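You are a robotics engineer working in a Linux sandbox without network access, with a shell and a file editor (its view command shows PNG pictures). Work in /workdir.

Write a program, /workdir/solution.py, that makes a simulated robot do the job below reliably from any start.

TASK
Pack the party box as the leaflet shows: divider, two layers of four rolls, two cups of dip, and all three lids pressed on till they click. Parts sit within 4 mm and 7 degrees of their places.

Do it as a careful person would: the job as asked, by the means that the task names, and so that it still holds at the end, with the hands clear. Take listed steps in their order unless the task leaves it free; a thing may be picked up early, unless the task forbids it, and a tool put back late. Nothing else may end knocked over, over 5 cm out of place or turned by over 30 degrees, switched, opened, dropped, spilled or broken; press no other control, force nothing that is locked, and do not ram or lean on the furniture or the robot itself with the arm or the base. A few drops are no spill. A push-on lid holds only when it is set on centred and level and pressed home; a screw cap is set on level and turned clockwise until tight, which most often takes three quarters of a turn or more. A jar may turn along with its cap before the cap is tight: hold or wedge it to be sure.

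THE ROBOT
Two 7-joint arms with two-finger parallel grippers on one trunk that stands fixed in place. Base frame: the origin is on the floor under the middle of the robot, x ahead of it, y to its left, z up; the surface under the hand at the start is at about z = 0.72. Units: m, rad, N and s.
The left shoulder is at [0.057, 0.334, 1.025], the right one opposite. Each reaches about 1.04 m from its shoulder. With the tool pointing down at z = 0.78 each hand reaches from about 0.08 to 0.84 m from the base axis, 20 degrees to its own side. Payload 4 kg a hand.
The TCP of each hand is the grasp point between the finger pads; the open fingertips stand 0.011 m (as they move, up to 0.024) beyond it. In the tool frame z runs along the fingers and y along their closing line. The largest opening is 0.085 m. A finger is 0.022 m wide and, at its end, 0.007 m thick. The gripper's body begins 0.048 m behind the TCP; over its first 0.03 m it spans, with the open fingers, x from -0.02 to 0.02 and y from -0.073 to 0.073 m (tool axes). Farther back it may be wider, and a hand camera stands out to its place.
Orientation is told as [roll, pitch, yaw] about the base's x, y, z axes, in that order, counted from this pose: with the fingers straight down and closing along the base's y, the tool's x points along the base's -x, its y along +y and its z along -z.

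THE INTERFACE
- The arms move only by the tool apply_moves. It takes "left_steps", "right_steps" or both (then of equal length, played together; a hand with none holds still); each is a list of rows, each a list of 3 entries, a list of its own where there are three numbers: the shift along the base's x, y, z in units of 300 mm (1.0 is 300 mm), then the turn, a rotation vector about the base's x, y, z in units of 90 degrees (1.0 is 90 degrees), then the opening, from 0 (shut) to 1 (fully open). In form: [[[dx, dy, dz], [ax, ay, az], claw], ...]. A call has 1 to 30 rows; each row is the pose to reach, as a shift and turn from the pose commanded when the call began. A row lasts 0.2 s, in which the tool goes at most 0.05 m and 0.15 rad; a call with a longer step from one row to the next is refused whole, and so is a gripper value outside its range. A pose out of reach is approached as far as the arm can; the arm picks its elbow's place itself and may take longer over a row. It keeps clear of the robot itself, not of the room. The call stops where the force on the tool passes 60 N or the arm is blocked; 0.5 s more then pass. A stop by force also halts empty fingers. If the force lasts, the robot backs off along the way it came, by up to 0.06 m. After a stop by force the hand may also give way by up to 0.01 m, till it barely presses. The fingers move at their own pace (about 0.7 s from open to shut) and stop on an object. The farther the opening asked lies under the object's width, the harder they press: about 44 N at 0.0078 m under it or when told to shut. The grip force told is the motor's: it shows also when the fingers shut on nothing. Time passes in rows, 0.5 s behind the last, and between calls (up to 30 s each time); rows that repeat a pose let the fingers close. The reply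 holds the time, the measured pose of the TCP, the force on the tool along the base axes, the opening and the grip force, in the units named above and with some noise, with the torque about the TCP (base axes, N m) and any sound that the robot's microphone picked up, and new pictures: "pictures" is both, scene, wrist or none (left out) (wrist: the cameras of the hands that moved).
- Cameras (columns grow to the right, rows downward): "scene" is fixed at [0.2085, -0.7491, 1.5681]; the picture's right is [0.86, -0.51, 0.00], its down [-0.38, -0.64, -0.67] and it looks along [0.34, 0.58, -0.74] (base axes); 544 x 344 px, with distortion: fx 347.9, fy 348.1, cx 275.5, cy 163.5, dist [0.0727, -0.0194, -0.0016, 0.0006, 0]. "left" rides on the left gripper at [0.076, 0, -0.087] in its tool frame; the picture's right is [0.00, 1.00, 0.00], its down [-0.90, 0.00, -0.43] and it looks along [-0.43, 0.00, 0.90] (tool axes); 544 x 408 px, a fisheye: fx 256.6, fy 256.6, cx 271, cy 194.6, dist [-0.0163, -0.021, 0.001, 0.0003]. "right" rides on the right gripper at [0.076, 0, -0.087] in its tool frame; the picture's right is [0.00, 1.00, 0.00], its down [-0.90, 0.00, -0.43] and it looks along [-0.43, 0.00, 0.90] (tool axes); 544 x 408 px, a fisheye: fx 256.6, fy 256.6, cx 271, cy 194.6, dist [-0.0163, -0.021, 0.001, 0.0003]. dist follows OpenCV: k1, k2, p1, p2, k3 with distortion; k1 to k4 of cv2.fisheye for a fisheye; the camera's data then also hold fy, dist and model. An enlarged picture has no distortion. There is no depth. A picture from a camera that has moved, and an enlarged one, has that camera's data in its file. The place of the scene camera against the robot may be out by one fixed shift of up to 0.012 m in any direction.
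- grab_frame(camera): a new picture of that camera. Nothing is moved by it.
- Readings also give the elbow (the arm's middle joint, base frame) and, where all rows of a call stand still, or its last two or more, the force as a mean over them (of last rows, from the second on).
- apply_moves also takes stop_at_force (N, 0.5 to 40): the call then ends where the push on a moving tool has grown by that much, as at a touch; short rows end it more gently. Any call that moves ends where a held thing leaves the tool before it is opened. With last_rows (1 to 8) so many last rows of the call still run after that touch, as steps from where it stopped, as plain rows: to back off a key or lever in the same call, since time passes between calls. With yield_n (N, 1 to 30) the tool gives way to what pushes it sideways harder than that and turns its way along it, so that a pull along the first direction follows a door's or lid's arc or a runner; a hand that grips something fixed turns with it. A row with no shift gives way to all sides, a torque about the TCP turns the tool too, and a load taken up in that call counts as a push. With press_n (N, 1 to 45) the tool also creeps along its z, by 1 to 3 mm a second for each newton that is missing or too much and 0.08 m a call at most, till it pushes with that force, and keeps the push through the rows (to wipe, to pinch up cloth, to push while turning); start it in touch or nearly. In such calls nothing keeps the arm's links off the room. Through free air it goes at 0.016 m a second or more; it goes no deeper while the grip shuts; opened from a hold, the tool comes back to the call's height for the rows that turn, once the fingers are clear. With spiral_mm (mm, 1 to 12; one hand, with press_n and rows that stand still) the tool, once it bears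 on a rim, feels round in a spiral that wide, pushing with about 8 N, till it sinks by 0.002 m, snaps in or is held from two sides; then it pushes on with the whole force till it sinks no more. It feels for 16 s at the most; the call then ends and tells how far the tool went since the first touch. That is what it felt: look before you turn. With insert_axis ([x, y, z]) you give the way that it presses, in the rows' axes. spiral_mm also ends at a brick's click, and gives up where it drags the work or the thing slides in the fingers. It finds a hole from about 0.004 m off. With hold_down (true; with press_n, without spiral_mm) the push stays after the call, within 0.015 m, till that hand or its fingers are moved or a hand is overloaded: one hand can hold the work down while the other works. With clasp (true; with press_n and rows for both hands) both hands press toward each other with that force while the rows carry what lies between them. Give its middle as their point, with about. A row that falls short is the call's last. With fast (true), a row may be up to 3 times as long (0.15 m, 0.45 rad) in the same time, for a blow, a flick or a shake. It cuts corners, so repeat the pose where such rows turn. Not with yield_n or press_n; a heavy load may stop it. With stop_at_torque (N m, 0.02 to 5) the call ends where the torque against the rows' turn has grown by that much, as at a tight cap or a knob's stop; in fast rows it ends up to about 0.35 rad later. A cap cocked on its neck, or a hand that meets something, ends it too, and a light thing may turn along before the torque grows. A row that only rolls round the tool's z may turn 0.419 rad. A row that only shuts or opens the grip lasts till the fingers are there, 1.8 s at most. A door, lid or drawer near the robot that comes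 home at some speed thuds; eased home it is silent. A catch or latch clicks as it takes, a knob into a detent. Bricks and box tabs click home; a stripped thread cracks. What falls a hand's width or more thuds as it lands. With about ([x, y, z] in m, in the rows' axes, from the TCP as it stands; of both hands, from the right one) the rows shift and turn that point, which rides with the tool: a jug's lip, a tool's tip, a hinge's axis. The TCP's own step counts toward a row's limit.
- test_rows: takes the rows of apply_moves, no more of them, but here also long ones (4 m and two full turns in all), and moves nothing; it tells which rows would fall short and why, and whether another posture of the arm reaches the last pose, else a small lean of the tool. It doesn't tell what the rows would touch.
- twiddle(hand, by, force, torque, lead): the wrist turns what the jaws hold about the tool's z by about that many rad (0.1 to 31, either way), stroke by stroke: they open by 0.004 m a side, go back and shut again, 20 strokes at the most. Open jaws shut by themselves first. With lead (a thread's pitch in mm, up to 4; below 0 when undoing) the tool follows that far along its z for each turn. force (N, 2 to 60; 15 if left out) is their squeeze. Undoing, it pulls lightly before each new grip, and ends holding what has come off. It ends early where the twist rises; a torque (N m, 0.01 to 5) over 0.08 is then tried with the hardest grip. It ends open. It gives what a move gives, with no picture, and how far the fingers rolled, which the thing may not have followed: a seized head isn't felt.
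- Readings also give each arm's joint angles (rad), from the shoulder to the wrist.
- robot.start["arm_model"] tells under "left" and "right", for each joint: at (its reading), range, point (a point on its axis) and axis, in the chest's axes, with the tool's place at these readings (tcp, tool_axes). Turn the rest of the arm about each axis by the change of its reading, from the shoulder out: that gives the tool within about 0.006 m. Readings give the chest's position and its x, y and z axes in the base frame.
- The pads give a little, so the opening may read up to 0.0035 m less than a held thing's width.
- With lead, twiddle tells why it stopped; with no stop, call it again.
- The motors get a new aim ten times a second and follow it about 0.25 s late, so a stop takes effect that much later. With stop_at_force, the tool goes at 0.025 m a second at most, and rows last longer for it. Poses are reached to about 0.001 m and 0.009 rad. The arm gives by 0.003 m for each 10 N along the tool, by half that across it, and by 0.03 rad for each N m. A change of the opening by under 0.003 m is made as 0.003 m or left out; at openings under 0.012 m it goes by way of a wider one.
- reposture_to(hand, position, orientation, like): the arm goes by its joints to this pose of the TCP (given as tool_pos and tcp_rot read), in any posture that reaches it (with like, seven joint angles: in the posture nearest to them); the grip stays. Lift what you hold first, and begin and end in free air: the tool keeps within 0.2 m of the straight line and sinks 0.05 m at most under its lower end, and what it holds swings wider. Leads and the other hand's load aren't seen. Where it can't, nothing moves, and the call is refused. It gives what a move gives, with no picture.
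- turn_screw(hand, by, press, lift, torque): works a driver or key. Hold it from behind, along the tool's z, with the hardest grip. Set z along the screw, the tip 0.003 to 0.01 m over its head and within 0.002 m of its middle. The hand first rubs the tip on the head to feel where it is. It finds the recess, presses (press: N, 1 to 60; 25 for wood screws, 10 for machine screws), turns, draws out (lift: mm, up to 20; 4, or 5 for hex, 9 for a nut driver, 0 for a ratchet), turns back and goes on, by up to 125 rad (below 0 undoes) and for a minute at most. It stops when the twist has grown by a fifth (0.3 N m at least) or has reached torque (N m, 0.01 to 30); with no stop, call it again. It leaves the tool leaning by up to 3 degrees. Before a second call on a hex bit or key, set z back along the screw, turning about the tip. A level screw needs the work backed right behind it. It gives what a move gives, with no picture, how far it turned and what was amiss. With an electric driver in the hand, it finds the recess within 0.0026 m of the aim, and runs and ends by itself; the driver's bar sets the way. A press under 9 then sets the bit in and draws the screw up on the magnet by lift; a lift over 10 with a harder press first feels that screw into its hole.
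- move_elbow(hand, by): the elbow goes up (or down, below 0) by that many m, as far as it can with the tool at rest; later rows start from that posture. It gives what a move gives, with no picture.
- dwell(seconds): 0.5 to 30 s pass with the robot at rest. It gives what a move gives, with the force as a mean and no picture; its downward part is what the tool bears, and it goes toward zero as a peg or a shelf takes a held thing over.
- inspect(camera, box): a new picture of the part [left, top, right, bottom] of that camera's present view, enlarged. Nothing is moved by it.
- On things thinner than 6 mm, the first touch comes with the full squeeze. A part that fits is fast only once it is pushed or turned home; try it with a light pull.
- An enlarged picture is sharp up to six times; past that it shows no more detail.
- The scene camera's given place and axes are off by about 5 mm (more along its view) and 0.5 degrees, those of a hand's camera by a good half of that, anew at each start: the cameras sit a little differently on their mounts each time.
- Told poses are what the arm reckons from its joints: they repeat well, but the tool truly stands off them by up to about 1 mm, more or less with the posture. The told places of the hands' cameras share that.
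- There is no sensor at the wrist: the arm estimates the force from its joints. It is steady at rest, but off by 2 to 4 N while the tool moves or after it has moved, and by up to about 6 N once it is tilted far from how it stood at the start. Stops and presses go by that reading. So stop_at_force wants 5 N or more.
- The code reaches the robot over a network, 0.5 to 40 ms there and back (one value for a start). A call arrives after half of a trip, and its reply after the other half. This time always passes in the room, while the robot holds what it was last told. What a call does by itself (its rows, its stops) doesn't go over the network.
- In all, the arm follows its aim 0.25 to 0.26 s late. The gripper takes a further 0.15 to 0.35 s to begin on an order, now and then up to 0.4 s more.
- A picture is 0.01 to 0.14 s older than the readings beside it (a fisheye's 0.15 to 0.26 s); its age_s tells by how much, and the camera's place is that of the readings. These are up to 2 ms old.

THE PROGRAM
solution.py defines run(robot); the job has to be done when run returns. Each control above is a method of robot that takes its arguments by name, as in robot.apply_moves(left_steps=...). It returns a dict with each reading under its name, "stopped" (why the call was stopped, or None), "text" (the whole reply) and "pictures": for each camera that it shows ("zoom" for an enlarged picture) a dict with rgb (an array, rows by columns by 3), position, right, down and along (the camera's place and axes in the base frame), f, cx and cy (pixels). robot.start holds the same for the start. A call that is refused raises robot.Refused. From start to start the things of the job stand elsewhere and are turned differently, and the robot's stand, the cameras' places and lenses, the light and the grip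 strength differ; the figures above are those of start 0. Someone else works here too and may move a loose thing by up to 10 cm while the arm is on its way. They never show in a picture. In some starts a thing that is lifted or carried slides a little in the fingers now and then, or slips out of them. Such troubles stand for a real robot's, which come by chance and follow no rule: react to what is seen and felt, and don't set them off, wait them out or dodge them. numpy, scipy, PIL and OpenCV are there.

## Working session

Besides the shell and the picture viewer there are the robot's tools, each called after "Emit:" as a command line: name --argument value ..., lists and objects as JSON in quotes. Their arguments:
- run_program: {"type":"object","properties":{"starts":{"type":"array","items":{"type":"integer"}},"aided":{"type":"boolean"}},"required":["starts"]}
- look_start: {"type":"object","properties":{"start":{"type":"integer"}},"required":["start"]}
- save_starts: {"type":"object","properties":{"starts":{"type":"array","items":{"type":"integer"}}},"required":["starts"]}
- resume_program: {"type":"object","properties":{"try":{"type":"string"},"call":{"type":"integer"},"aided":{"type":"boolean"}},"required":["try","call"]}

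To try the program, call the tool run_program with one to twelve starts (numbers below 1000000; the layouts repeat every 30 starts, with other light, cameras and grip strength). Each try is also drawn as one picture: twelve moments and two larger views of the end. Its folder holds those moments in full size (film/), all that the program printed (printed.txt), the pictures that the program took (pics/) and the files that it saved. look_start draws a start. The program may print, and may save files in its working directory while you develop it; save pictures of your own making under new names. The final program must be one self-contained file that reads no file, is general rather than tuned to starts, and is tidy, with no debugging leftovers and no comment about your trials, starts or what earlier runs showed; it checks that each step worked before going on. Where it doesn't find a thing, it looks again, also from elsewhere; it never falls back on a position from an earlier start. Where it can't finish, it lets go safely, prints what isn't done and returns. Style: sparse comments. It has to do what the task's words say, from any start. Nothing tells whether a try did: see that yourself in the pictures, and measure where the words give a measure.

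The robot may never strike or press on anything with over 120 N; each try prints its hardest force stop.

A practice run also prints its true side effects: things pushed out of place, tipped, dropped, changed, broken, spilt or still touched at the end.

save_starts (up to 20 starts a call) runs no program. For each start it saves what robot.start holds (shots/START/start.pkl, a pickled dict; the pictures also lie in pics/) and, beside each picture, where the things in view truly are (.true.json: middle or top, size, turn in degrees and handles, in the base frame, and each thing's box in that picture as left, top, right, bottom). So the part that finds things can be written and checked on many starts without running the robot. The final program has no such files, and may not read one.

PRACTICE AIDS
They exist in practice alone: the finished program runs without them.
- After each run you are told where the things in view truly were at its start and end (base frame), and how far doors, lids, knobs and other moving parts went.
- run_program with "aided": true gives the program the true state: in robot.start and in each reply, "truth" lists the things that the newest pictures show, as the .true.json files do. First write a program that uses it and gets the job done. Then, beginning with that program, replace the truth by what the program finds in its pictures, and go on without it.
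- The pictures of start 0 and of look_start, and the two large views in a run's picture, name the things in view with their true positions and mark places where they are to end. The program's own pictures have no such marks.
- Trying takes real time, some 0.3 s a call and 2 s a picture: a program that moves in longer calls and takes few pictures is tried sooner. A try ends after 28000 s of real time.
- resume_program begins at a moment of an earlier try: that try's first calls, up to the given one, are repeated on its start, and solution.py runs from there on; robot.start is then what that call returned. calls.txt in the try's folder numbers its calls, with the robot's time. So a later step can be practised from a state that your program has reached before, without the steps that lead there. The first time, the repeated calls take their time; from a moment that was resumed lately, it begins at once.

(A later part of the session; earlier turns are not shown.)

```bash
cd /workdir; wc -l dev/src/*; cat dev/src/4job.py
```

```text
  342 dev/src/1core.py
  175 dev/src/2fit.py
  212 dev/src/3shapes.py
  718 dev/src/4job.py
 1447 total


LINER_AT = 35 * MM
FLUTES = (-15.5 * MM, 15.5 * MM, -46.5 * MM, 46.5 * MM)
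CUPS_AT = (-68.5 * MM, 29.7 * MM)
SEATED = 4.2 * MM


def around(point, radius):
    return point + radius * np.array([X, -X, Y, -Y])


def fingertips(point, r, opening):
    """The pose of a hand, turned by r, whose fingertips are over this point and reach down to it."""
    return point + r.apply(Z) * tips(opening) + abs(r.apply(X)[2]) * 11 * MM * Z, r


def resting(shape, at, yaw=0.0):
    return Pose(level(at, FLOOR + shape.height), yaw)


class Packer:
    def __init__(self, robot):
        self.arms = Arm(robot, 'right'), Arm(robot, 'left')
        self.box, self.rim = None, Box
        self.overview, self.sightings = [], {}
        self.empty = list(FLUTES)

    clicks = property(lambda self: sum(arm.clicks for arm in self.arms))

    # Finding things

    def use(self, arm):
        if arm is not self.arm:
            self.arm.park()
            self.arm = arm

    def spot(self, u, v, z, turn=0.0):
        """A place in the box, with a yaw that suits the hand."""
        return Pose(level(self.box([u, v, 0]), z), handy(self.box.yaw + turn))

    def middle(self):
        return self.box.at if self.box else np.array([0.47, -0.2, TABLE])

    def is_loose(self, shape, pose):
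        return shape is Box or (np.abs(self.box.local(pose.at)[:2]) > (0.11, 0.07)).any()

    def survey(self, points):
        self.sightings = {}
        self.overview = [(self.arm.look(level(p, TABLE), 0.44, ahead=0.09, tilt=15 * DEG), p) for p in points]

    def sighted(self, shape):
        if shape not in self.sightings:
            self.sightings[shape] = kept = []
            for view, point in self.overview:
                for pose in detect(view, shape, resting(shape, point).at, 0.3, 16):
                    if self.is_loose(shape, pose) and all(apart(pose.at, other.at) > shape.spacing for other in kept):
                        kept.append(pose)
            kept.sort(key=lambda pose: -pose.score)
            kept[:] = [pose for pose in kept if pose.score > kept[0].score - 0.25]
            log('sighted', shape.name, len(kept), kept)
        return self.sightings[shape]

    def facing(self, shape, pose):
        """The hand's yaw and lead for a look. A box lid in the hand is held so that it frames the box."""
        if self.arm.load is BoxLid:
            return handy(pose.yaw), CAMERA[0]
        return handy(pose.yaw + np.pi / 2) if shape in (Box, BoxLid) else np.pi, 0.03

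    def examine(self, shape, guess):
        """Looks closely at a thing and follows it if it was moved. Gives its pose and the picture."""
        height = 0.19
        for _ in range(5):
            view = self.arm.look(guess.at, height, *self.facing(shape, guess))
            pose = fit([view], shape, guess, shape.free, (6, 3, 1.5, 1))
            if not shape.is_at(view, pose) or pose.score < 0.9:
                found = detect(view, shape, guess.at, 0.17, guesses=[pose])
                found = [p for p in found if self.is_loose(shape, p) or not self.is_loose(shape, guess)]
                found = [p for p in found if p.merit > 0.5 * found[0].merit]
                log('search', shape.name, height, pose, found)
                pose = min(found, key=lambda p: apart(p.at, guess.at), default=None)
            if pose is None:
                if height > 0.2:
                    break
                height = 0.34
                continue
            pose = Pose(pose.at, guess.yaw + wrap(pose.yaw - guess.yaw))
            if height < 0.2 and apart(pose.at, guess.at) < 30 * MM:
                return pose, view
            guess, height = pose, 0.19
        return None, None

    def find(self, shape, choose=lambda sightings: sightings[0]):
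        sweeps = ([(0, 0)] if shape is Box else [(0, -0.28), (0, 0.3)], [(0.1, -0.4), (0.1, 0), (0.1, 0.4)],
                  [(-0.12, 0.4), (-0.12, 0), (-0.12, -0.4)], None)
        for sweep in sweeps:
            while self.sighted(shape):
                guess = choose(self.sighted(shape))
                self.sighted(shape).remove(guess)
                pose, view = self.examine(shape, guess)
                if pose:
                    return pose, view
            if sweep:
                self.survey([self.middle() + (x, y, 0) for x, y in sweep])
        raise Trouble(f'no {shape.name} to be found')

    def see_box(self):
        pose, view = self.examine(Box, self.box)
        if pose is None:
            self.overview, self.sightings = [], {}
            pose, view = self.find(Box)
        log('box', pose, apart(pose.at, self.box.at) / MM) if apart(pose.at, self.box.at) > 3 * MM else None
        guess = Pose(level(pose.at, RIM), self.box.yaw + wrap(pose.yaw - self.box.yaw))
        self.box = fit([view], Box, guess, 'xya', (1.5, 1))
        return view

    def calibrate(self, arm):
        """Finds the box and, from seeing it in several ways, how the camera sits on the hand."""
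        self.use(arm)
        self.sightings = {Box: [self.box] if self.box else []}
        stands = (180, 0.3, 0), (110, 0.22, 0), (180, 0.2, 0.1), (180, 0.2, -0.1), (250, 0.22, 0), (180, 0.16, 0)
        for x, y in ((0, 0), (0.1, 0.1), (0, 0), (0, -0.25), (0, 0.3), (-0.1, 0), (0, 0)):
            for guess in self.sighted(Box)[:1]:
                views = [arm.look(guess.at, height, yaw * DEG, side=side) for yaw, height, side in stands]
                box = fit(views, Box, Pose(level(guess.at, RIM), guess.yaw), 'xya', (7, 5, 3, 1.5, 0.8), arm.mount)
                scores = [fit([view], Box, box, 'z', (1,)).score for view in views]
                log('mount', arm.side, np.round(arm.mount[:3] / MM, 1), np.round(arm.mount[3:] / DEG, 2), box, np.round(scores, 2))
                if min(scores) > 0.6 and (np.abs(arm.mount) < MOUNT_PLAY).all():
                    ways = [Pose(box.at, box.yaw + turn) for turn in (0, np.pi)]
                    log('ribs', [[round(Box.ribbed(view, way)) for view in views] for way in ways])
                    self.box = max(ways, key=lambda way: sum(Box.ribbed(view, way) for view in views))
                    return
                arm.mount[:] = 0
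            self.survey([self.middle() + (x, y, 0)])
        raise Trouble('the box cannot be seen clearly')

    def prepare(self):
        right, left = self.arms
        left.posture(*PARKS['left'])
        right.posture(np.array([0.42, -0.25, 1.06]), turned(np.pi))
        self.calibrate(right)
        self.calibrate(left)
        self.use(right)
        self.overview, self.sightings = [], {}

    def still_there(self, view):
        box = fit([view], self.rim, self.box, 'xya', (2.5, 1.2, 0.8))
        log('  box', np.round(self.box.local(box.at)[:2] / MM, 2), round((box.yaw - self.box.yaw) / DEG, 2), round(box.score, 2)) if box.score < 0.7 or apart(box.at, self.box.at) > MM else None
        if box.score < 0.45 or apart(box.at, self.box.at) > 2.5 * MM:
            return False
        self.box = box
        return True

    def visit(self, approach):
        """Goes to a pose by the box, anew if the box was moved meanwhile. Gives the picture from there."""
        for _ in range(4):
            view = approach()
            if self.still_there(view):
                return view
            self.see_box()
        raise Trouble('the box does not stay in its place')

    # Handling things

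    def roomy_yaw(self, shape, pose, view):
        """The way to take a round thing for which the fingers come down on the plainest ground."""
        spots = np.array([(x * MM, s * (shape.radius + y * MM), -shape.depth)
                          for s in (-1, 1) for x in range(-12, 13, 3) for y in range(4, 19, 2)])

        def cost(yaw):
            way = Pose(pose.at, yaw)
            tones = np.log(view.sample(view.rgb.sum(-1), way(spots)) + 30).reshape(2, -1)
            return np.ptp(tones, axis=1).sum() + 10 * abs(self.arm.pitch([way])) + 0.1 * abs(yaw - np.pi)
        return min(np.arange(90, 271, 15) * DEG, key=cost)

    def fetch(self, shape, goal):
        """Finds a part, with the arm that best reaches both it and its goal."""
        def choose(sightings):
            def effort(choice):
                arm, pose = choice
                strain = arm.strain([p.moved(0.03 * Z) for p in (pose, goal)], margin=0.02)
                return strain + 0.005 * (arm is not self.arm) + 0.01 * apart(pose.at, goal.at) - 0.1 * pose.score
            arm, pose = min(((arm, pose) for arm in self.arms for pose in sightings), key=effort)
            self.use(arm)
            return pose
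        return self.find(shape, choose)

    def close_on(self, shape):
        """Tells whether the jaws have closed on the part."""
        arm = self.arm
        for opening in shape.openings[1:]:
            arm.grip(opening * MM)
        if shape is Roll:
            # The jaws end a little wider with each grip, then much narrower: only that grip holds a roll.
            before = 0
            for _ in range(10):
                arm.grip(24 * MM)
                arm.grip(19.9 * MM)
                if arm.width < max(before - 0.25 * MM, 19.65 * MM):
                    break
                before = arm.width
            log('grip', arm.width, arm.squeeze)
            return 18 * MM < arm.width < 20.35 * MM
        log('grip', arm.width, arm.squeeze)
        return abs(arm.width - shape.width) < max(2 * MM, 0.07 * shape.width) and arm.squeeze > 4

    def pick(self, shape, pose, first, goal):
        """Picks up a part that was seen in the `first` picture."""
        arm = self.arm
        pose = Pose(pose.at, handy(pose.yaw) if 'a' in shape.free else self.roomy_yaw(shape, pose, first))
        pitch = Rot.from_rotvec(arm.pitch([pose.moved(0.03 * Z), goal.moved(0.04 * Z)]) * Y)
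        arm.source, arm.opening = pose, shape.openings[0] * MM
        above = (shape.depth + 25 * MM) * Z

        p, r = fingertips(pose.at - shape.depth * Z, pose.rot * pitch, shape.width)
        arm.travel(p + above, r, hold=3)
        view = arm.view()
        top = fit([first, view], shape, pose, shape.free + 'z', (4, 2, 1.2)).at[2]
        log('  top', round((top - FLOOR - shape.height) / MM, 1))
        top = min((FLOOR + shape.height, TABLE + shape.height, top), key=lambda z: abs(z - top) + 3 * MM * (z == top))
        near = fit([view], shape, Pose(level(pose.at, top), pose.yaw), shape.free, (3, 1.5, 1))
        log('near', shape.name, near, np.round((near.at - pose.at) / MM, 1), 'pitch', round(pitch.as_rotvec()[1] / DEG))
        if apart(near.at, pose.at) > 4 * MM or not confirmed(view, shape, near):
            raise Slip

        arm.source = pose = near
        p, r = fingertips(pose.at - shape.depth * Z, pose.rot * pitch, shape.width)
        arm.go(p + above - 5 * MM * Z, r)
        if arm.go(p, r, step=0.005, stop_at_force=7):
            log('  pick stopped', round((arm.pos[2] - p[2]) / MM, 1))
            if arm.pos[2] > p[2] + 0.7 * shape.depth:
                raise Slip
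            # A finger may stand on a tray's edge, and pass it with the jaws narrower.
            arm.shift(3 * MM * Z)
            arm.grip(shape.openings[1] * MM)
            if arm.go(p, r, step=0.002, stop_at_force=7):
                log('  pick stopped again', round((arm.pos[2] - p[2]) / MM, 1))
                p[2] = max(p[2], arm.pos[2] + MM)
        arm.settle(p, r, 0.8 * MM)
        held = self.close_on(shape)
        if not held and shape is Roll:
            # It may lie against a tray's edge, which was then between the jaws.
            arm.grip(shape.openings[0] * MM)
            arm.settle(p + 6.5 * MM * Z, r, 0.8 * MM)
            held = self.close_on(shape)
        if not held:
            raise Slip
        arm.load = shape
        arm.hold(pose if shape.width > 15 * MM else Pose.of(pose.at, arm.rot * pitch.inv()))
        self.rise()

    def regard(self, view, zoom=False):
        """Measures how the load sits in the hand."""
        arm, expected = self.arm, self.arm.carried()
        shape = IN_HAND.get(arm.load, arm.load)
        pose = max((fit([view], shape, expected, shape.loose, reaches) for reaches in ((1, 0.6), (3, 2, 1.2, 0.8))),
                   key=lambda p: p.score)
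        sinks = 'z' in shape.loose
        if pose.score < (0.75 if sinks else 0.55):
            starts = [expected.moved(expected.rot.apply([x, 0, z]) * MM) for x in (-6, 0, 6) for z in {0, -5 * sinks}]
            poses = [fit([view], shape, start, shape.loose, (4, 2, 1.2, 0.8)) for start in starts]
            pose = max([pose] + poses, key=lambda p: p.score - 10 * np.linalg.norm(p.at - expected.at))
        if pose.score < 0.45:
            log('not in hand', pose)
            raise Slip
        if zoom:
            view = arm.zoom(view, around(pose.at - shape.height / 2 * Z, shape.size + 6 * MM))
            pose = fit([view], shape, pose, shape.loose, (1, 0.6, 0.4))
        log('held', shape.name, np.round(expected.local(pose.at) / MM, 1), np.round((expected.rot.inv() * pose.rot).as_rotvec() / DEG, 1), round(pose.score, 2)) if pose.score < 0.75 or np.linalg.norm(expected.local(pose.at)) > 1.5 * MM else None
        arm.hold(pose)
        return view

    def hover(self, goal, z, turn=0.0):
        """The load over its goal, with its bottom at this height."""
        return Pose(level(goal.at, z + self.arm.load.height), goal.yaw + turn)

    def over(self, goal, z):
        """The load over its goal, with the fingertips at this height."""
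        p, r = self.arm.hand_for(goal)
        lowest = min((p + r.apply([x, 0, -tips(self.arm.width)]))[2] for x in (-11 * MM, 11 * MM))
        return goal.moved((z - lowest) * Z)

    def bring(self, aim, gap=5 * MM):
        """Carries the load over its place, a gap above the rim."""
        def approach():
            arm.travel(*arm.hand_for(self.hover(aim(), RIM + gap)), hold=3)
            return arm.view()

        arm = self.arm
        if arm.load is not Roll:
            self.regard(self.see_box())
        return self.visit(approach)

    def home_in(self, goal, within):
        arm = self.arm
        p, r = arm.hand_for(goal)
        arm.settle(p, r, within, r.inv().apply(goal.at - arm.load.height * Z - p))

    def lower(self, goal, within=2.5 * MM):
        """Lowers the load until it stands on something. Tells whether that is at its goal."""
        arm = self.arm
        arm.shift((goal.at[2] - 1.5 * MM - arm.carried().at[2]) * Z, step=0.003, stop_at_force=8)
        log('lowered', round((arm.carried().at[2] - goal.at[2]) / MM, 1), arm.read('wrist_force'), bool(arm.reply['stopped']))
        return arm.carried().at[2] < goal.at[2] + within

    def rise(self):
        self.arm.go(level(self.arm.pos, self.arm.clear()), step=0.02)

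    def release(self, opening):
        self.arm.let_go(opening)
        self.rise()

    def poise(self, point, yaw):
< truncated lines 321-424 >
...re(self.regard(view, zoom=True)):
                    break
                goal = aim()
                lengthwise = goal.local(arm.carried().at)[0]
                goal = Pose(goal([lengthwise, (near + far) / 2, 0]), goal.yaw + (far - near) / 0.118)
                self.home_in(self.hover(goal, low), 0.25 * MM)
                stopped = arm.shift(-13 * MM * Z, step=0.0012, stop_at_force=6)
                log('  try', near / MM, far / MM, round(arm.carried().at[2]*1e3-54, 1), 'STOP' if stopped else 'in')
                if not stopped and self.lower(goal, 12 * MM):
                    return True
                arm.shift((low + Divider.height - arm.carried().at[2]) * Z)
            return False

        def slide_in():
            """Feels for the slot, more widely with the end that the camera does not see."""
            ends = [(near, near + skew) for near in (0, 0.4, -0.4) for skew in (0, 0.5, -0.5, 1, -1, 1.5, -1.5)]
            ends.sort(key=lambda end: np.hypot(1.5 * end[0], end[1] - end[0]))
            for i in range(0, len(ends), 5):
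                if enter(np.array([(0, 0)] + ends[i:i + 5]) * MM):
                    return self.release(15 * MM)
                self.rise()
            self.start_over()

        self.attempt(Divider, aim, slide_in, lambda: self.stray(Divider, aim, 'xya'))

    def liner_spot(self, layer):
        return self.spot(LINER_AT, 0, FLOOR + layer * Liner.height, np.pi / 2)

    def drift(self, layer, view):
        """How far a liner has been dragged along by its rolls."""
        spot = self.liner_spot(layer)
        liner = fit([view], Liner, spot, 'xya', (4, 2.5, 1.5, 1))
        log('  drift', np.round(self.box.rot.inv().apply(liner.at - spot.at)[:2] / MM, 1), round(liner.score, 2))
        return (liner.at - spot.at) * (liner.score > 0.6)

    def square(self, layer, drift):
        """Slides a liner back by its middle wall."""
        for within in np.array([1.5, 1.5, 2, 3]) * MM:
            if np.linalg.norm(drift) < within:
                return
            spot = self.liner_spot(layer)
            self.nudge(spot.at + drift, -drift - 0.4 * MM * unit(drift), spot.yaw)
            drift = self.drift(layer, self.see_box())
        if np.linalg.norm(drift) > 3.8 * MM:
            raise Trouble('a liner does not stay in its place')

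    def liner(self, layer):
        def aim():
            return self.liner_spot(layer)

        def set_in():
            for _ in range(3):
                self.regard(self.bring(aim))
                self.home_in(self.hover(aim(), RIM + 3 * MM), 0.5 * MM)
                if self.lower(aim(), 3.5 * MM):
                    return self.release(15 * MM)
                self.rise()
            self.start_over()

        self.attempt(Liner, aim, set_in, lambda: self.stray(Liner, aim, 'xyzarp'))
        self.empty = list(FLUTES)

    def roll(self, layer):
        top = FLOOR + layer * Liner.height

        def flute(u):
            return self.spot(LINER_AT + u, 0, top - 14 * MM, np.pi / 2)

        def aim():
            return flute(self.empty[0])

        def lay():
            """The fingers do not fit in a flute, and they need room from the divider and the wall."""
            arm = self.arm
            self.regard(self.bring(aim))
            room = (26 if layer == 1 else 19.5) * MM
            u = np.clip(LINER_AT + self.empty[0], Box.slot + 1.5 * MM + room, 100.5 * MM - room)
            rebound = layer * MM * (len(self.empty) == len(FLUTES))
            goal = self.over(self.spot(u, -rebound, top, np.pi / 2), top + (1 + layer * 0.7) * MM)
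            self.home_in(Pose(level(goal.at, arm.carried().at[2]), goal.yaw), 0.8 * MM)
            arm.go(*arm.hand_for(goal), step=0.005, stop_at_force=7)
            log('  lay', np.round(self.box.local(arm.carried().at) / MM, 1))
            self.release(24 * MM)

        def newest(view):
            """The roll in the box that is not one of those laid before."""
            def is_new(roll):
                laid = [flute(u) for u in FLUTES if u not in self.empty]
                ray = roll.at - view.eye
                behind = view.eye + ray * (aim().at[2] - view.eye[2]) / ray[2]
                old = any(apart(behind, p.at) < 10 * MM and abs(wrap(roll.yaw - p.yaw)) < 12 * DEG for p in laid)
                return Roll.is_at(view, roll) and not old

            starts = [aim().moved(aim().rot.apply(X) * x * MM) for x in (0, -8, 8)]
            rolls = list(filter(is_new, (fit([view], Roll, start, 'xya', (4, 2.5, 1.5, 1)) for start in starts)))
            if not rolls:
                planes = [level(flute(0).at, top + z) for z in (-10 * MM, 10 * MM)]
                guesses = [guess for plane in planes for guess in search(view, Roll, plane, 0.08, 10)]
                rolls = list(filter(is_new, (fit([view], Roll, guess, 'xyza', (5, 3, 1.5, 1)) for guess in guesses)))
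            return max(rolls, key=lambda roll: roll.score, default=None)

        def straighten():
            depth, before = 2.8 * MM, None
            for within in np.array([2.3, 2.5, 2.7, 3, 3, 3.5, 3.8]) * MM:
                view = self.see_box()
                roll = newest(view)
                if roll is None:
                    raise Missing('a roll is not in its flute')
                log('CHECK', 'roll', np.round(self.box.local(roll.at) / MM, 1), round(wrap(roll.yaw - aim().yaw) / DEG, 1), round(roll.score, 2))
                self.empty.sort(key=lambda u: apart(flute(u).at, roll.at))
                drift = self.drift(layer, view)
                goal = aim().moved(drift)
                askew = wrap(roll.yaw - goal.yaw)
                if abs(askew) > 20 * DEG or abs(goal.local(roll.at)[1]) > 17 * MM or roll.at[2] > top:
                    return roll, view
                if roll.at[2] != goal.at[2]:
                    roll = fit([view], Roll, Pose(level(roll.at, goal.at[2]), roll.yaw), 'xya', (3, 1.5, 1))
                if apart(roll.at, goal.at) < within and abs(askew) < 5.5 * DEG:
                    self.empty = sorted(self.empty[1:], key=abs)
                    return self.square(layer, drift)
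                if before and apart(roll.at, before.at) < 1.2 * MM:
                    depth = min(depth + 0.7 * MM, 4.2 * MM)
                before = roll = Pose(roll.at, goal.yaw + askew)
                points = np.outer((-25 * MM, 25 * MM) if abs(askew) >= 5.5 * DEG else (0,), X)
                point = max(points, key=lambda point: apart(roll(point), goal(point)))
                along, across, _ = point - goal.local(roll(point))
                riding = abs(across) > 7 * MM
                # Pushed across, it rolls and so lags behind the finger.
                across += 3.5 * MM * np.sign(across) * (abs(across) > 2.1 * MM)
                crest = roll(point) + (Roll.height + 4 * MM * riding) * Z
                self.nudge(crest, goal.rot.apply([along, across, 0]), goal.yaw, depth)
            raise Trouble('a roll does not lie in its flute')

        self.attempt(Roll, aim, lay, straighten)

    def cup_spot(self, side, above=0.0):
        return self.spot(CUPS_AT[0], side * CUPS_AT[1], FLOOR + Cup.height + above, np.pi / 2)

    def look_at_cup(self, side):
        return self.visit(lambda: self.arm.look(self.cup_spot(side).at, 0.15, self.cup_spot(side).yaw, ahead=0.0))

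    def see_cup(self, side):
        view, spot = self.look_at_cup(side), self.cup_spot(side)
        cup = fit([view], Cup, spot, 'xy', (6, 3, 1.5))
        if not Cup.is_at(view, cup):
            cup = min(detect(view, Cup, spot.at, 0.035), key=lambda p: apart(p.at, spot.at), default=None)
        if cup is None:
            raise Missing('a cup does not stand in its place')
        cup = fit([self.arm.zoom(view, around(cup.at, 0.036))], Cup, Pose(cup.at, spot.yaw), 'xy', (1.2, 0.6, 0.4))
        log('cup', np.round(self.box.local(cup.at)[:2] / MM, 2), round(cup.score, 2))
        return cup

    def see_lid(self, side):
        view, spot = self.look_at_cup(side), self.cup_spot(side, SEATED)
        rough = max((fit([view], FineLid, spot.moved(shift), 'xyz', (7, 4, 2)) for shift in around(0, 4 * MM)),
                    key=lambda lid: lid.score - 10 * abs(lid.at[2] - spot.at[2]))
        close = self.arm.zoom(view, around(spot.at, 0.044))
        starts = [Pose(level(rough.at, spot.at[2] + tilt * 25 * MM), spot.yaw, heading(spot.yaw + a) * tilt)
                  for tilt, count in ((0, 1), (8 * DEG, 6), (22 * DEG, 4))
                  for a in np.arange(count) * 2 * np.pi / count]
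        lids = [fit([close], FineLid, start, 'xyzrp', (3, 2, 1.2, 0.6)) for start in starts]
        lid = max(lids, key=lambda lid: lid.score and np.exp(-(lid.misses / 0.4) ** 2).mean())
        log('lid', np.round(self.box.local(lid.at) / MM + (0, 0, 22), 1), np.round(self.box.rot.inv().apply(lid.rot.apply(Z))[:2] / DEG, 1), round(lid.score, 2))
        if lid.score < 0.4 or Cup.tinted(close, spot):
            raise Missing('a lid does not lie on its cup')
        return lid

    def centre(self, side, see, within):
        """Slides a cup by the inner side of its rim or lid until it is in its place."""
        for tries_left in range(5, -1, -1):
            pose = see(side)
            miss = level(self.cup_spot(side).at - pose.at, 0)
            u, v, _ = np.abs(self.box.rot.inv().apply(miss))
            if u < 2.4 * MM and v < (within if tries_left > 1 else max(within, 2 * MM)):
                return
            if tries_left:
                self.nudge(pose.at - side * 14 * MM * self.box.rot.apply(Y), miss + 0.4 * MM * unit(miss))
        raise Trouble('a cup cannot be set in its place')

    def cup(self, side):
        def aim():
            return self.cup_spot(side)

        def stand():
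            """The fingers do not fit beside it in the box, so they let go just over the rim."""
            arm = self.arm
            self.regard(self.bring(aim, 8 * MM), zoom=True)
            goal = self.over(aim(), RIM + 1.2 * MM)
            self.home_in(Pose(level(goal.at, arm.carried().at[2]), goal.yaw), 0.6 * MM)
            if not arm.go(*arm.hand_for(goal), step=0.005, stop_at_force=8):
                self.home_in(goal, 0.4 * MM)
            log('release', np.round(self.box.local(arm.carried().at - Cup.height * arm.carried().rot.apply(Z)) / MM, 1), np.round(arm.carried().lean[:2] / DEG, 1))
            self.release(55 * MM)

        self.attempt(Cup, aim, stand, lambda: self.centre(side, self.see_cup, 1.3 * MM))

    def cup_lid(self, side):
        cup, clicks = self.cup_spot(side), self.clicks
        cup_in_box = self.box.local(cup.at)

        def approach():
            nonlocal cup
            cup = self.see_cup(side)
            self.arm.travel(*self.arm.hand_for(self.over(cup, RIM + 7.5 * MM)), hold=3)
            return self.arm.view()

        def set_on():
            self.regard(self.see_box(), zoom=True)
            self.regard(self.visit(approach), zoom=True)
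            goal = self.over(cup, RIM + 1.5 * MM)
            self.arm.go(*self.arm.hand_for(goal), step=0.004, stop_at_force=8)
            self.home_in(goal, 0.2 * MM)
            cup_in_box[:] = self.box.local(cup.at)
            self.release(60 * MM)

        def seat():
            for _ in range(12):
                lid = self.see_lid(side)
                miss = level(self.box(cup_in_box) - lid.at, 0)
                if lid.tilt < 2.5 * DEG and lid.at[2] < FLOOR + Cup.height + 6.5 * MM:
                    self.push(lid.at, lid.yaw)
                    if self.clicks > clicks:
                        return self.centre(side, self.see_lid, (1.3 if side < 0 else 2.4) * MM)
                elif 2.5 * DEG <= lid.tilt < 15 * DEG:
                    low = unit(level(lid.rot.apply(Z), 0))
                    self.nudge(lid(11.5 * MM * lid.rot.inv().apply(low)), -low * (np.linalg.norm(miss) + MM))
                else:
                    self.nudge(lid.at + 8 * MM * lid.tilt * Z, miss, depth=16 * MM * lid.tilt + 4 * MM)
            raise Trouble('a cup lid does not click')

        self.attempt(CupLid, lambda: self.cup_spot(side, SEATED), set_on, seat)

    def box_lid(self):
        clicks = self.clicks

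        def aim():
            return self.spot(0, 0, RIM + BoxLid.home)

        def set_on():
            nonlocal clicks
            clicks = self.clicks
            for x, y in np.array([(0, 0), (0, 0), (0, 1), (0, -1), (1, 0), (-1, 0)]) * MM:
                self.regard(self.bring(aim, 25 * MM))
                goal = self.hover(aim().moved(self.box.rot.apply([x, y, 0])), RIM + 3 * MM)
                self.arm.go(*self.arm.hand_for(goal), step=0.01)
                self.home_in(goal, 0.3 * MM)
                if self.lower(aim(), 3.5 * MM):
                    return self.release(30 * MM)
                self.rise()
            self.start_over()

        def press():
            for _ in range(4):
                lid, view = self.examine(BoxLid, aim())
                if lid is None:
                    raise Missing('the lid is not on the box')
                lid = fit([view], BoxLid, lid, 'xyzarp', (4, 2.5, 1.5, 1))
                log('CHECK', 'box lid', np.round(self.box.local(lid.at) / MM, 1), np.round(lid.lean / DEG, 1), round(lid.score, 2))
                if abs(lid.at[2] - aim().at[2]) > 3.5 * MM or lid.tilt > 2 * DEG:
                    break
                if self.clicks > clicks:
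                    return None
                self.box, self.rim = Pose(level(lid.at, RIM), self.box.yaw + wrap(lid.yaw - self.box.yaw)), ShutBox
                self.push(aim().at, aim().yaw)
                self.rim = Box
            return lid, view

        self.attempt(BoxLid, aim, set_on, press)

    def steps(self):
        yield 'finding the box', self.prepare, ()
        yield 'divider', self.divider, ()
        for layer in (1, 2):
            yield f'liner {layer}', self.liner, (layer,)
            for i in range(len(FLUTES)):
                yield f'roll {i + 1} of layer {layer}', self.roll, (layer,)
        for i, side in enumerate((-1, 1)):
            yield f'cup {i + 1}', self.cup, (side,)
        for i, side in enumerate((-1, 1)):
            yield f'cup lid {i + 1}', self.cup_lid, (side,)
        yield 'box lid', self.box_lid, ()


def run(robot):
    packer = Packer(robot)
    steps = list(packer.steps())
    try:
        while steps:
            _, step, arguments = steps[0]
            if skip(steps[0][0]): steps.pop(0); continue  #dev
            log('==', steps[0][0], packer.arm.reply['clock'])
            step(*arguments)
            steps.pop(0)
        print('The box is packed and all three lids clicked.')
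    except (Trouble, robot.Refused, ValueError) as trouble:
        print(f'Stopped: {trouble}. Not done:', ', '.join(name for name, _, _ in steps))
    try:
        packer.put_back()
        packer.arm.park()
    except (Trouble, robot.Refused) as trouble:
        print(f'The arm could not be drawn back: {trouble}')
```

```bash
cd /workdir; sed -n 318,428p dev/src/4job.py; diff dev/old/src_ctx10a/4job.py dev/src/4job.py
```

```text
        p, r = fingertips(point, turned(yaw) * Rot.from_rotvec(arm.pitch([Pose(point + tips(0) * Z, yaw)]) * Y), 0)
        arm.travel(p + 25 * MM * Z, r, hold=3)
        if not self.still_there(arm.view()):
            return False
        arm.go(p + 4 * MM * Z, r, step=0.01, stop_at_force=8)
        if not arm.reply['stopped']:
            arm.settle(p + 4 * MM * Z, r, 0.7 * MM)
        return True

    def nudge(self, point, way, yaw=None, depth=4 * MM):
        """Slides a thing by a light touch on its top."""
        arm = self.arm
        if self.poise(point, handy(np.arctan2(way[1], way[0]) + np.pi / 2) if yaw is None else yaw):
            arm.shift(-(4 * MM + depth) * Z, step=0.0006, stop_at_force=6)
            log('  nudge', np.round(self.box.rot.inv().apply(way)[:2] / MM, 1), 'touch', round((arm.pos[2] - tips(0) - point[2]) / MM, 1), bool(arm.reply['stopped']), arm.read('wrist_force'))
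            arm.shift(way, step=0.0008)
        self.rise()

    def push(self, point, yaw):
        """Presses on a lid until it clicks, or as hard as any lid could need."""
        arm, clicks = self.arm, self.arm.clicks
        if self.poise(point, yaw):
            lowest = arm.pos[2] - 12 * MM
            while arm.clicks == clicks and arm.read('wrist_force')[2] < 51 and arm.pos[2] > lowest:
                if arm.shift(-2.5 * MM * Z, step=0.0013, hold=1):
                    break
            log('  push', round((arm.pos[2] - lowest) / MM - 8, 1), arm.read('wrist_force'), arm.clicks > clicks)
        self.rise()

    def attempt(self, shape, aim, place, secure):
        """Takes a part, places it and makes sure of it; again if it was moved away, slipped or went astray."""
        astray = None
        for _ in range(7):
            try:
                pose, view = astray or self.fetch(shape, aim())
                self.pick(shape, pose, view, aim())
                place()
            except Slip:
                arm = self.arm
                log('SLIP', shape.name, arm.pos, bool(arm.load))
                last = arm.carried() if arm.load else arm.source
                self.release(max(arm.opening, shape.openings[1] * MM))
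                if self.is_loose(shape, last):
                    astray, self.sightings[shape] = None, [resting(shape, last.at, last.yaw)]
                    continue
            try:
                astray = secure()
            except Missing:
                log('MISSING', shape.name)
                astray = self.fetch(shape, aim())
            if not astray:
                return
        raise Trouble(f'the {shape.name} could not be put in its place')

    def stray(self, shape, aim, free):
        """A part that does not sit in its place, with the picture of it."""
        view, goal = self.see_box(), aim()
        pose = fit([view], shape, goal, free, (4, 2.5, 1.5, 1))
        log('CHECK', shape.name, np.round(self.box.local(pose.at) / MM, 1), np.round((goal.rot.inv() * pose.rot).as_rotvec() / DEG, 1), round(pose.score, 2))
        if pose.score < 0.5:
            raise Missing(f'the {shape.name} is not in its place')
        if apart(pose.at, goal.at) > 3.2 * MM or abs(pose.at[2] - goal.at[2]) > 3.2 * MM or pose.tilt > 3 * DEG:
            return pose, view
        return None

    def put_back(self):
        """Sets the load down where it was taken."""
        arm = self.arm
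        try:
            if arm.load:
                opening = arm.load.openings[0] * MM
                arm.travel(*arm.hand_for(arm.source.moved(20 * MM * Z)))
                self.home_in(arm.source.moved(20 * MM * Z), 0.5 * MM)
                self.lower(arm.source.moved(1.5 * MM * Z))
                self.release(opening)
        except Slip:
            self.release(arm.opening + 8 * MM)

    def start_over(self):
        """A part that will not go in may sit badly in the fingers, so it is taken anew."""
        self.put_back()
        raise Slip

    # The leaflet's steps

    def divider(self):
        def aim():
            return self.spot(Box.slot, 0, FLOOR + Divider.height, np.pi / 2)

        def enter(offsets):
            """Turned a little it passes the rim easily, and it centres the box as it is straightened."""
            arm, low = self.arm, RIM + Box.ribs + 7 * MM
            self.regard(self.bring(aim, 8 * MM))
            arm.go(*arm.hand_for(self.hover(aim(), RIM + 8 * MM, 20 * DEG)))
            if not self.lower(self.hover(aim(), low + 1.5 * MM, 20 * DEG)):
                return False
            arm.go(*arm.hand_for(self.hover(aim(), low)))
            for near, far in offsets:
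                arm.wait(2)
                view = arm.view()
                if not self.still_there(view) or not self.still_there(self.regard(view, zoom=True)):
                    break
                goal = aim()
                lengthwise = goal.local(arm.carried().at)[0]
                goal = Pose(goal([lengthwise, (near + far) / 2, 0]), goal.yaw + (far - near) / 0.118)
                self.home_in(self.hover(goal, low), 0.25 * MM)
                stopped = arm.shift(-13 * MM * Z, step=0.0012, stop_at_force=6)
                log('  try', near / MM, far / MM, round(arm.carried().at[2]*1e3-54, 1), 'STOP' if stopped else 'in')
                if not stopped and self.lower(goal, 12 * MM):
                    return True
                arm.shift((low + Divider.height - arm.carried().at[2]) * Z)
442a443,463
>     def liner_spot(self, layer):
>         return self.spot(LINER_AT, 0, FLOOR + layer * Liner.height, np.pi / 2)
> 
>     def drift(self, layer, view):
>         """How far a liner has been dragged along by its rolls."""
>         spot = self.liner_spot(layer)
>         liner = fit([view], Liner, spot, 'xya', (4, 2.5, 1.5, 1))
>         log('  drift', np.round(self.box.rot.inv().apply(liner.at - spot.at)[:2] / MM, 1), round(liner.score, 2))
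>         return (liner.at - spot.at) * (liner.score > 0.6)
> 
>     def square(self, layer, drift):
>         """Slides a liner back by its middle wall."""
>         for within in np.array([1.5, 1.5, 2, 3]) * MM:
>             if np.linalg.norm(drift) < within:
>                 return
>             spot = self.liner_spot(layer)
>             self.nudge(spot.at + drift, -drift - 0.4 * MM * unit(drift), spot.yaw)
>             drift = self.drift(layer, self.see_box())
>         if np.linalg.norm(drift) > 3.8 * MM:
>             raise Trouble('a liner does not stay in its place')
> 
445c466
<             return self.spot(LINER_AT, 0, FLOOR + layer * Liner.height, np.pi / 2)
---
>             return self.liner_spot(layer)
507c528,529
<                 goal = aim()
---
>                 drift = self.drift(layer, view)
>                 goal = aim().moved(drift)
515c537
<                     return None
---
>                     return self.square(layer, drift)
```

```bash
cd /workdir; cat dev/src/1core.py
```

```text
"""Packs the party box in the leaflet's order, measuring everything with the hand cameras."""
import cv2
import numpy as np
from scipy.fft import fft2, ifft2
from scipy.ndimage import gaussian_filter, gaussian_filter1d, map_coordinates, maximum_filter
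from scipy.optimize import least_squares
from scipy.spatial.transform import Rotation as Rot

MM = 0.001
DEG = np.pi / 180
X, Y, Z = np.eye(3)

TABLE = 0.72
FLOOR = TABLE + 4 * MM
RIM = TABLE + 62 * MM

FULL = 85.3 * MM
WRIST = 0.309
NEAREST, REACH = 0.28, 0.72
CAMERA = np.array([0.076, 0, -0.087])
MOUNT_PLAY = np.r_[14 * MM, 14 * MM, 25 * MM, np.full(3, 2 * DEG)]
DOWN = Rot.from_euler('y', np.pi)


class Trouble(Exception):
    """The job cannot go on."""


class Missing(Trouble):
    """A part is not to be seen in the box."""


class Slip(Exception):
    """The part is no longer in the hand."""


def unit(v):
    return v / np.linalg.norm(v, axis=-1, keepdims=True)


def heading(angle):
    return np.array([np.cos(angle), np.sin(angle), 0])


def wrap(angle, period=np.pi):
    return (angle + period / 2) % period - period / 2


def level(point, z):
    return np.array([point[0], point[1], z])


def apart(a, b):
    return np.hypot(a[0] - b[0], a[1] - b[1])


def tips(opening):
    """How far the fingertips stand beyond the TCP."""
    return np.sqrt(0.0575 ** 2 - (0.037 - (FULL - opening) / 2) ** 2) - 0.033


def turned(yaw, lean=(0, 0, 0)):
    return Rot.from_rotvec(lean) * Rot.from_rotvec(yaw * Z)


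def handy(yaw):
    """This yaw or its opposite, whichever keeps the hand's camera off the robot's side."""
    return 160 * DEG + wrap(yaw - 160 * DEG)


class Pose:
    """Place of a thing: position, yaw, and a lean about the base's x and y."""

    def __init__(self, at, yaw=0.0, lean=(0.0, 0.0, 0.0)):
        self.at, self.yaw, self.lean = np.array(at, float), yaw, np.array(lean, float)
        self.score = self.shown = 0.0
        self.rot = turned(yaw, lean)
        self.tilt = np.linalg.norm(lean)

    merit = property(lambda self: self.score ** 2 * self.shown)

    @classmethod
    def of(cls, at, rot):
        up = rot.apply(Z)
        axis = np.cross(Z, up)
        lean = axis * np.arccos(np.clip(up[2], -1, 1)) / max(np.linalg.norm(axis), 1e-12)
        return cls(at, (Rot.from_rotvec(-lean) * rot).as_rotvec()[2], lean)

    def __call__(self, local):
        return self.at + self.rot.apply(local)

    def local(self, point):
        return self.rot.inv().apply(point - self.at)

    def moved(self, by):
        return Pose(self.at + by, self.yaw, self.lean)


class View:
    """A picture with its camera, corrected for the way the camera sits on its mount."""

    def __init__(self, picture, arm):
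        self.picture = picture
        self.rgb = picture['rgb'].astype(np.float32)
        u, _, vt = np.linalg.svd(np.array([picture['right'], picture['down'], picture['along']]).T)
        self.told_axes = u @ vt
        self.focal = np.array([picture['f'], picture.get('fy', picture['f'])])
        self.centre = np.array([picture['cx'], picture['cy']]) - 0.5
        self.fisheye = picture.get('model') == 'fisheye'
        self.hand, self.opening = Pose.of(arm.pos, arm.rot), arm.width
        self.load = arm.load and (arm.carried(), arm.load.bulk)
        self.mount(arm.mount)

    def mount(self, error):
        self.eye = self.picture['position'] + self.told_axes @ error[:3]
        self.axes = self.told_axes @ Rot.from_rotvec(error[3:]).as_matrix()

    def project(self, points):
        c = (points - self.eye) @ self.axes
        if not self.fisheye:
            return c[..., :2] / np.maximum(c[..., 2:], 1e-6) * self.focal + self.centre
        r = np.maximum(np.linalg.norm(c[..., :2], axis=-1, keepdims=True), 1e-9)
        t = np.arctan2(r, c[..., 2:])
        return c[..., :2] / r * t * np.polyval(np.r_[self.picture['dist'][::-1], 1], t * t) * self.focal + self.centre

    def pixel(self, points):
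        return np.median(np.linalg.norm(points - self.eye, axis=-1)) / self.focal[0]

    def hides(self, frame, blocks, points):
        eye, ray = frame.local(self.eye), (points - self.eye) @ frame.rot.as_matrix() + 1e-9
        hidden = False
        for low, high in blocks:
            a, b = (low - eye) / ray, (high - eye) / ray
            enter, leave = np.minimum(a, b).max(-1), np.maximum(a, b).min(-1)
            hidden = hidden | (enter < leave) & (0 < leave) & (leave < 0.97)
        return hidden

    def sees(self, points):
        """Whether points lie in the picture and not behind the hand or its load."""
        uv = self.project(points)
        rows, cols = self.rgb.shape[:2]
        ok = (uv > 3).all(-1) & (uv[..., 0] < cols - 4) & (uv[..., 1] < rows - 4)
        ok &= unit(points - self.eye) @ self.axes[:, 2] > np.cos(60 * DEG)
        w, t = self.opening / 2, -tips(self.opening)
        blocks = [((-0.038, -0.045, 0.06), (0.04, 0.045, 0.3)), ((-0.02, -0.075, 0.048), (0.02, 0.075, 0.08))]
        for s in (-1, 1):
            blocks += [((-0.0125, s * (w - 0.001), t - 0.001), (0.0125, s * (w + 0.015), t + 0.039)),
                       ((-0.02, s * min(w + 0.002, 0.02), t + 0.038), (0.02, s * (w + 0.036), 0.05))]
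        ok &= ~self.hides(self.hand, blocks, points)
        if self.load:
            ok &= ~self.hides(*self.load, points)
        return ok

    def sample(self, image, points):
        uv = self.project(points)
        return map_coordinates(image, [uv[..., 1], uv[..., 0]], order=1, mode='nearest')

    def colour(self, points):
        """The median shares of red, green and blue at these points."""
        rgb = np.stack([self.sample(self.rgb[..., i], points) for i in range(3)], -1)
        return np.median(rgb / (rgb.sum(-1, keepdims=True) + 15), 0)


PARKS = {side: (np.array([0.48, y, 1.28]), turned(np.pi, -40 * DEG * Y))
         for side, y in (('left', 0.36), ('right', -0.5))}


class Arm:
    def __init__(self, robot, side):
        self.robot, self.side, self.reply = robot, side, robot.start
        self.model = robot.start['arm_model'][side]
        self.chest = np.array(robot.start['chest position'])
        self.shoulder = self.chest + self.model['point'][1]
        self.mount = np.zeros(6)
        self.opening = FULL
        self.load = self.grasp = self.source = None
        self.clicks = 0

    def read(self, name):
        return np.array(self.reply[f'{self.side}_{name}'])

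    pos = property(lambda self: self.read('tool_pos'))
    rot = property(lambda self: Rot.from_euler('xyz', self.read('tcp_rot')))
    width = property(lambda self: float(self.read('gripper_width')))
    squeeze = property(lambda self: float(self.read('gripper_force')))

    def tool_at(self, joints):
        p, r = np.array(self.model['tcp']), Rot.from_matrix(np.array(self.model['tool_axes']).T)
        for i in range(6, -1, -1):
            turn = Rot.from_rotvec(np.array(self.model['axis'][i]) * (joints[i] - self.model['at'][i]))
            p, r = self.model['point'][i] + turn.apply(p - self.model['point'][i]), turn * r
        return p + self.chest, r * DOWN.inv()

    def stretch(self, p, r):
        return np.linalg.norm(p + WRIST * r.apply(Z) - self.shoulder)

    def strain(self, targets, pitch=0.0, margin=0.0):
        """By how much the worst of these poses is too far from the shoulder, or too near."""
        spans = [self.stretch(t.at, t.rot * Rot.from_rotvec(pitch * Y)) for t in targets]
        return max(max(spans) - REACH + margin, NEAREST + margin - min(spans), 0)

    def pitch(self, targets):
        """The least turn about the closing line with which the hand reaches all these poses."""
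        return min(np.arange(-24, 25, 2) * DEG, key=lambda angle: 100 * self.strain(targets, angle) + abs(angle))

    def posture(self, p, r):
        """Goes to a pose with the elbow up and the wrist in the middle of its range."""
        def miss(joints):
            a, b = self.tool_at(joints)
            return np.r_[a - p, 0.3 * (b * r.inv()).as_rotvec(), 0.002 * joints[2]]
        like = least_squares(miss, [0, 0.6, 0, 1.4, 0, 1.1, 0]).x
        self.raise_elbow()
        log('posture', self.side, self.read('joint angles'), self.read('elbow'))
        self.reply = self.robot.reposture_to(hand=self.side, position=[float(a) for a in p],
                                             orientation=r.as_euler('xyz').tolist(), like=like.tolist())
        log('posture', self.side, self.read('joint angles'), self.read('elbow'), np.round(like, 2), self.reply['stopped'])
        self.unhindered()

    def unhindered(self):
        if self.reply['stopped']:
            raise Trouble(f'the {self.side} arm was {self.reply["stopped"]}')

    def raise_elbow(self):
        """Keeps the elbow up, away from whatever stands beside the table."""
        axis = unit(self.pos + WRIST * self.rot.apply(Z) - self.shoulder)
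        out = self.read('elbow') - self.shoulder
        out -= (out @ axis) * axis
        sag = np.linalg.norm(out) * np.hypot(*axis[:2]) - out[2]
        if sag > 10 * MM:
            self.reply = self.robot.move_elbow(hand=self.side, by=float(sag))
            log('  elbow', self.side, round(sag / MM), self.read('joint angles'), self.reply['stopped'])

    def play(self, rows, **options):
        """Plays (shift, turn) rows; tells why they were stopped, if they were."""
        claw = float(np.clip(self.opening / FULL, 0, 1))
        steps = [[(np.asarray(d) / 0.3).tolist(), (np.asarray(t) / (np.pi / 2)).tolist(), claw] for d, t in rows]
        self.reply = self.robot.apply_moves(**{self.side + '_steps': steps}, **options)
        stopped = self.reply['stopped']
        self.clicks += any(word in str(self.reply.get('heard')) for word in ('snap', 'click'))
        log('HEARD', self.reply['heard']) if self.reply.get('heard') else None
        log('STOP', stopped[:110]) if stopped else None
        if stopped and self.load and 'left the tool' in stopped:
            raise Slip
        return stopped

    def shift(self, by, turn=(0, 0, 0), step=0.035, hold=0, **options):
        by, turn = np.asarray(by, float), np.asarray(turn, float)
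        count = int(max(1, np.ceil(np.linalg.norm(by) / step), np.ceil(np.linalg.norm(turn) / 0.14)))
        while count:
            part = min(count, 30 - hold)
            rows = [(by * (i + 1) / count, turn * (i + 1) / count) for i in range(part)]
            by, turn, count = by - rows[-1][0], turn - rows[-1][1], count - part
            stopped = self.play(rows + rows[-1:] * (0 if count else hold), **options)
            if stopped:
                return stopped
        return None

    def go(self, p, r=None, **options):
        if r is None:
            return self.shift(p - self.pos, **options)
        return self.shift(p - self.pos, (r * self.rot.inv()).as_rotvec(), **options)

    def travel(self, p, r, hold=0):
        """Moves in free air: up first, or down last."""
        if self.pos[2] < self.clear() - 3 * MM:
            self.free(level(self.pos, self.clear()), self.rot)
        self.raise_elbow()
        if p[2] < self.clear() - 3 * MM:
            self.free(level(p, self.clear()), r)
        self.free(p, r, hold)

    def free(self, p, r, hold=0):
        self.go(p, r, hold=hold)
        self.unhindered()
        log('SHORT', self.side, np.round((p - self.pos) / MM), round((r * self.rot.inv()).magnitude() / DEG), self.reply['text'][-200:]) if np.linalg.norm(p - self.pos) > 6 * MM or (r * self.rot.inv()).magnitude() > 3 * DEG else None

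    def clear(self):
        """The height of the TCP at which the hand and its load pass over everything."""
        below = self.pos[2] - self.carried().at[2] + self.load.height if self.load else 0
        return RIM + max(50 * MM, below + 14 * MM)

    def settle(self, p, r, within=0.5 * MM, pivot=(0, 0, 0)):
        """Homes in on a pose, judged at a pivot of the hand. Tiny steps are ignored by the arm unless it hops."""
        for _ in range(20):
            miss = p + r.apply(pivot) - self.pos - self.rot.apply(pivot)
            twist = (r * self.rot.inv()).as_rotvec()
            leaning = np.hypot(*twist[:2]) > 0.6 * DEG
            if np.hypot(*miss[:2]) < within and abs(miss[2]) < 0.7 * MM and abs(twist[2]) < within * 10 and not leaning:
                return
            step = miss * (1.0 if np.linalg.norm(miss) > MM else 0.4)
            turn = twist * (0.7 * leaning, 0.7 * leaning, 0.7)
            back = 0.8 * DEG * Z * (abs(twist[2]) >= within * 10)
            self.play([(step + 2 * MM * Z, turn - back), (step, turn)])

    def wait(self, rows=1, **options):
        return self.play([(np.zeros(3), np.zeros(3))] * rows, **options)

    def grip(self, opening):
        self.opening = opening
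        self.wait()

    def hold(self, pose):
        self.grasp = self.rot.inv().apply(pose.at - self.pos), self.rot.inv() * pose.rot

    def carried(self):
        return Pose.of(self.pos + self.rot.apply(self.grasp[0]), self.rot * self.grasp[1])

    def hand_for(self, goal):
        """The pose of the hand at which its load is at the goal."""
        r = goal.rot * self.grasp[1].inv()
        return goal.at - r.apply(self.grasp[0]), r

    def let_go(self, opening):
        self.load = None
        self.grip(opening)

    def park(self):
        self.travel(level(self.pos, max(self.pos[2], RIM + 0.15)), self.rot)
        self.travel(*PARKS[self.side])

    def look(self, point, height, yaw=np.pi, ahead=0.03, side=0.0, tilt=0.0):
        """A picture from above a point, leaning as far as the reach demands."""
        axis = np.cross(Z, unit(level(self.shoulder - point, 0)))
        for lean in np.arange(0, 46, 3) * DEG:
            r = Rot.from_rotvec(axis * lean) * turned(yaw, -tilt * Y)
            p = point + (r * DOWN).apply(np.array([ahead, side, -height]) - CAMERA)
            p[2] = max(p[2], self.clear() - 10 * MM + 0.05 * lean)
            if self.stretch(p, r) < REACH:
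                break
        self.travel(p, r, hold=4)
        return self.view()

    def view(self):
        return View(self.robot.grab_frame(camera=self.side)['pictures'][self.side], self)

    def zoom(self, wide, points):
        """An enlarged picture of these points, from the pose at which `wide` was taken."""
        uv = wide.project(points)
        middle, half = (uv.min(0) + uv.max(0)) / 2, max(np.ptp(uv, axis=0).max() / 2, 20)
        size = np.array(wide.rgb.shape[1::-1]) - 1
        box = np.r_[np.clip(middle - half, 0, size - 20), np.clip(middle + half, 20, size)]
        return View(self.robot.inspect(camera=self.side, box=[int(a) for a in box])['pictures']['zoom'], self)
```

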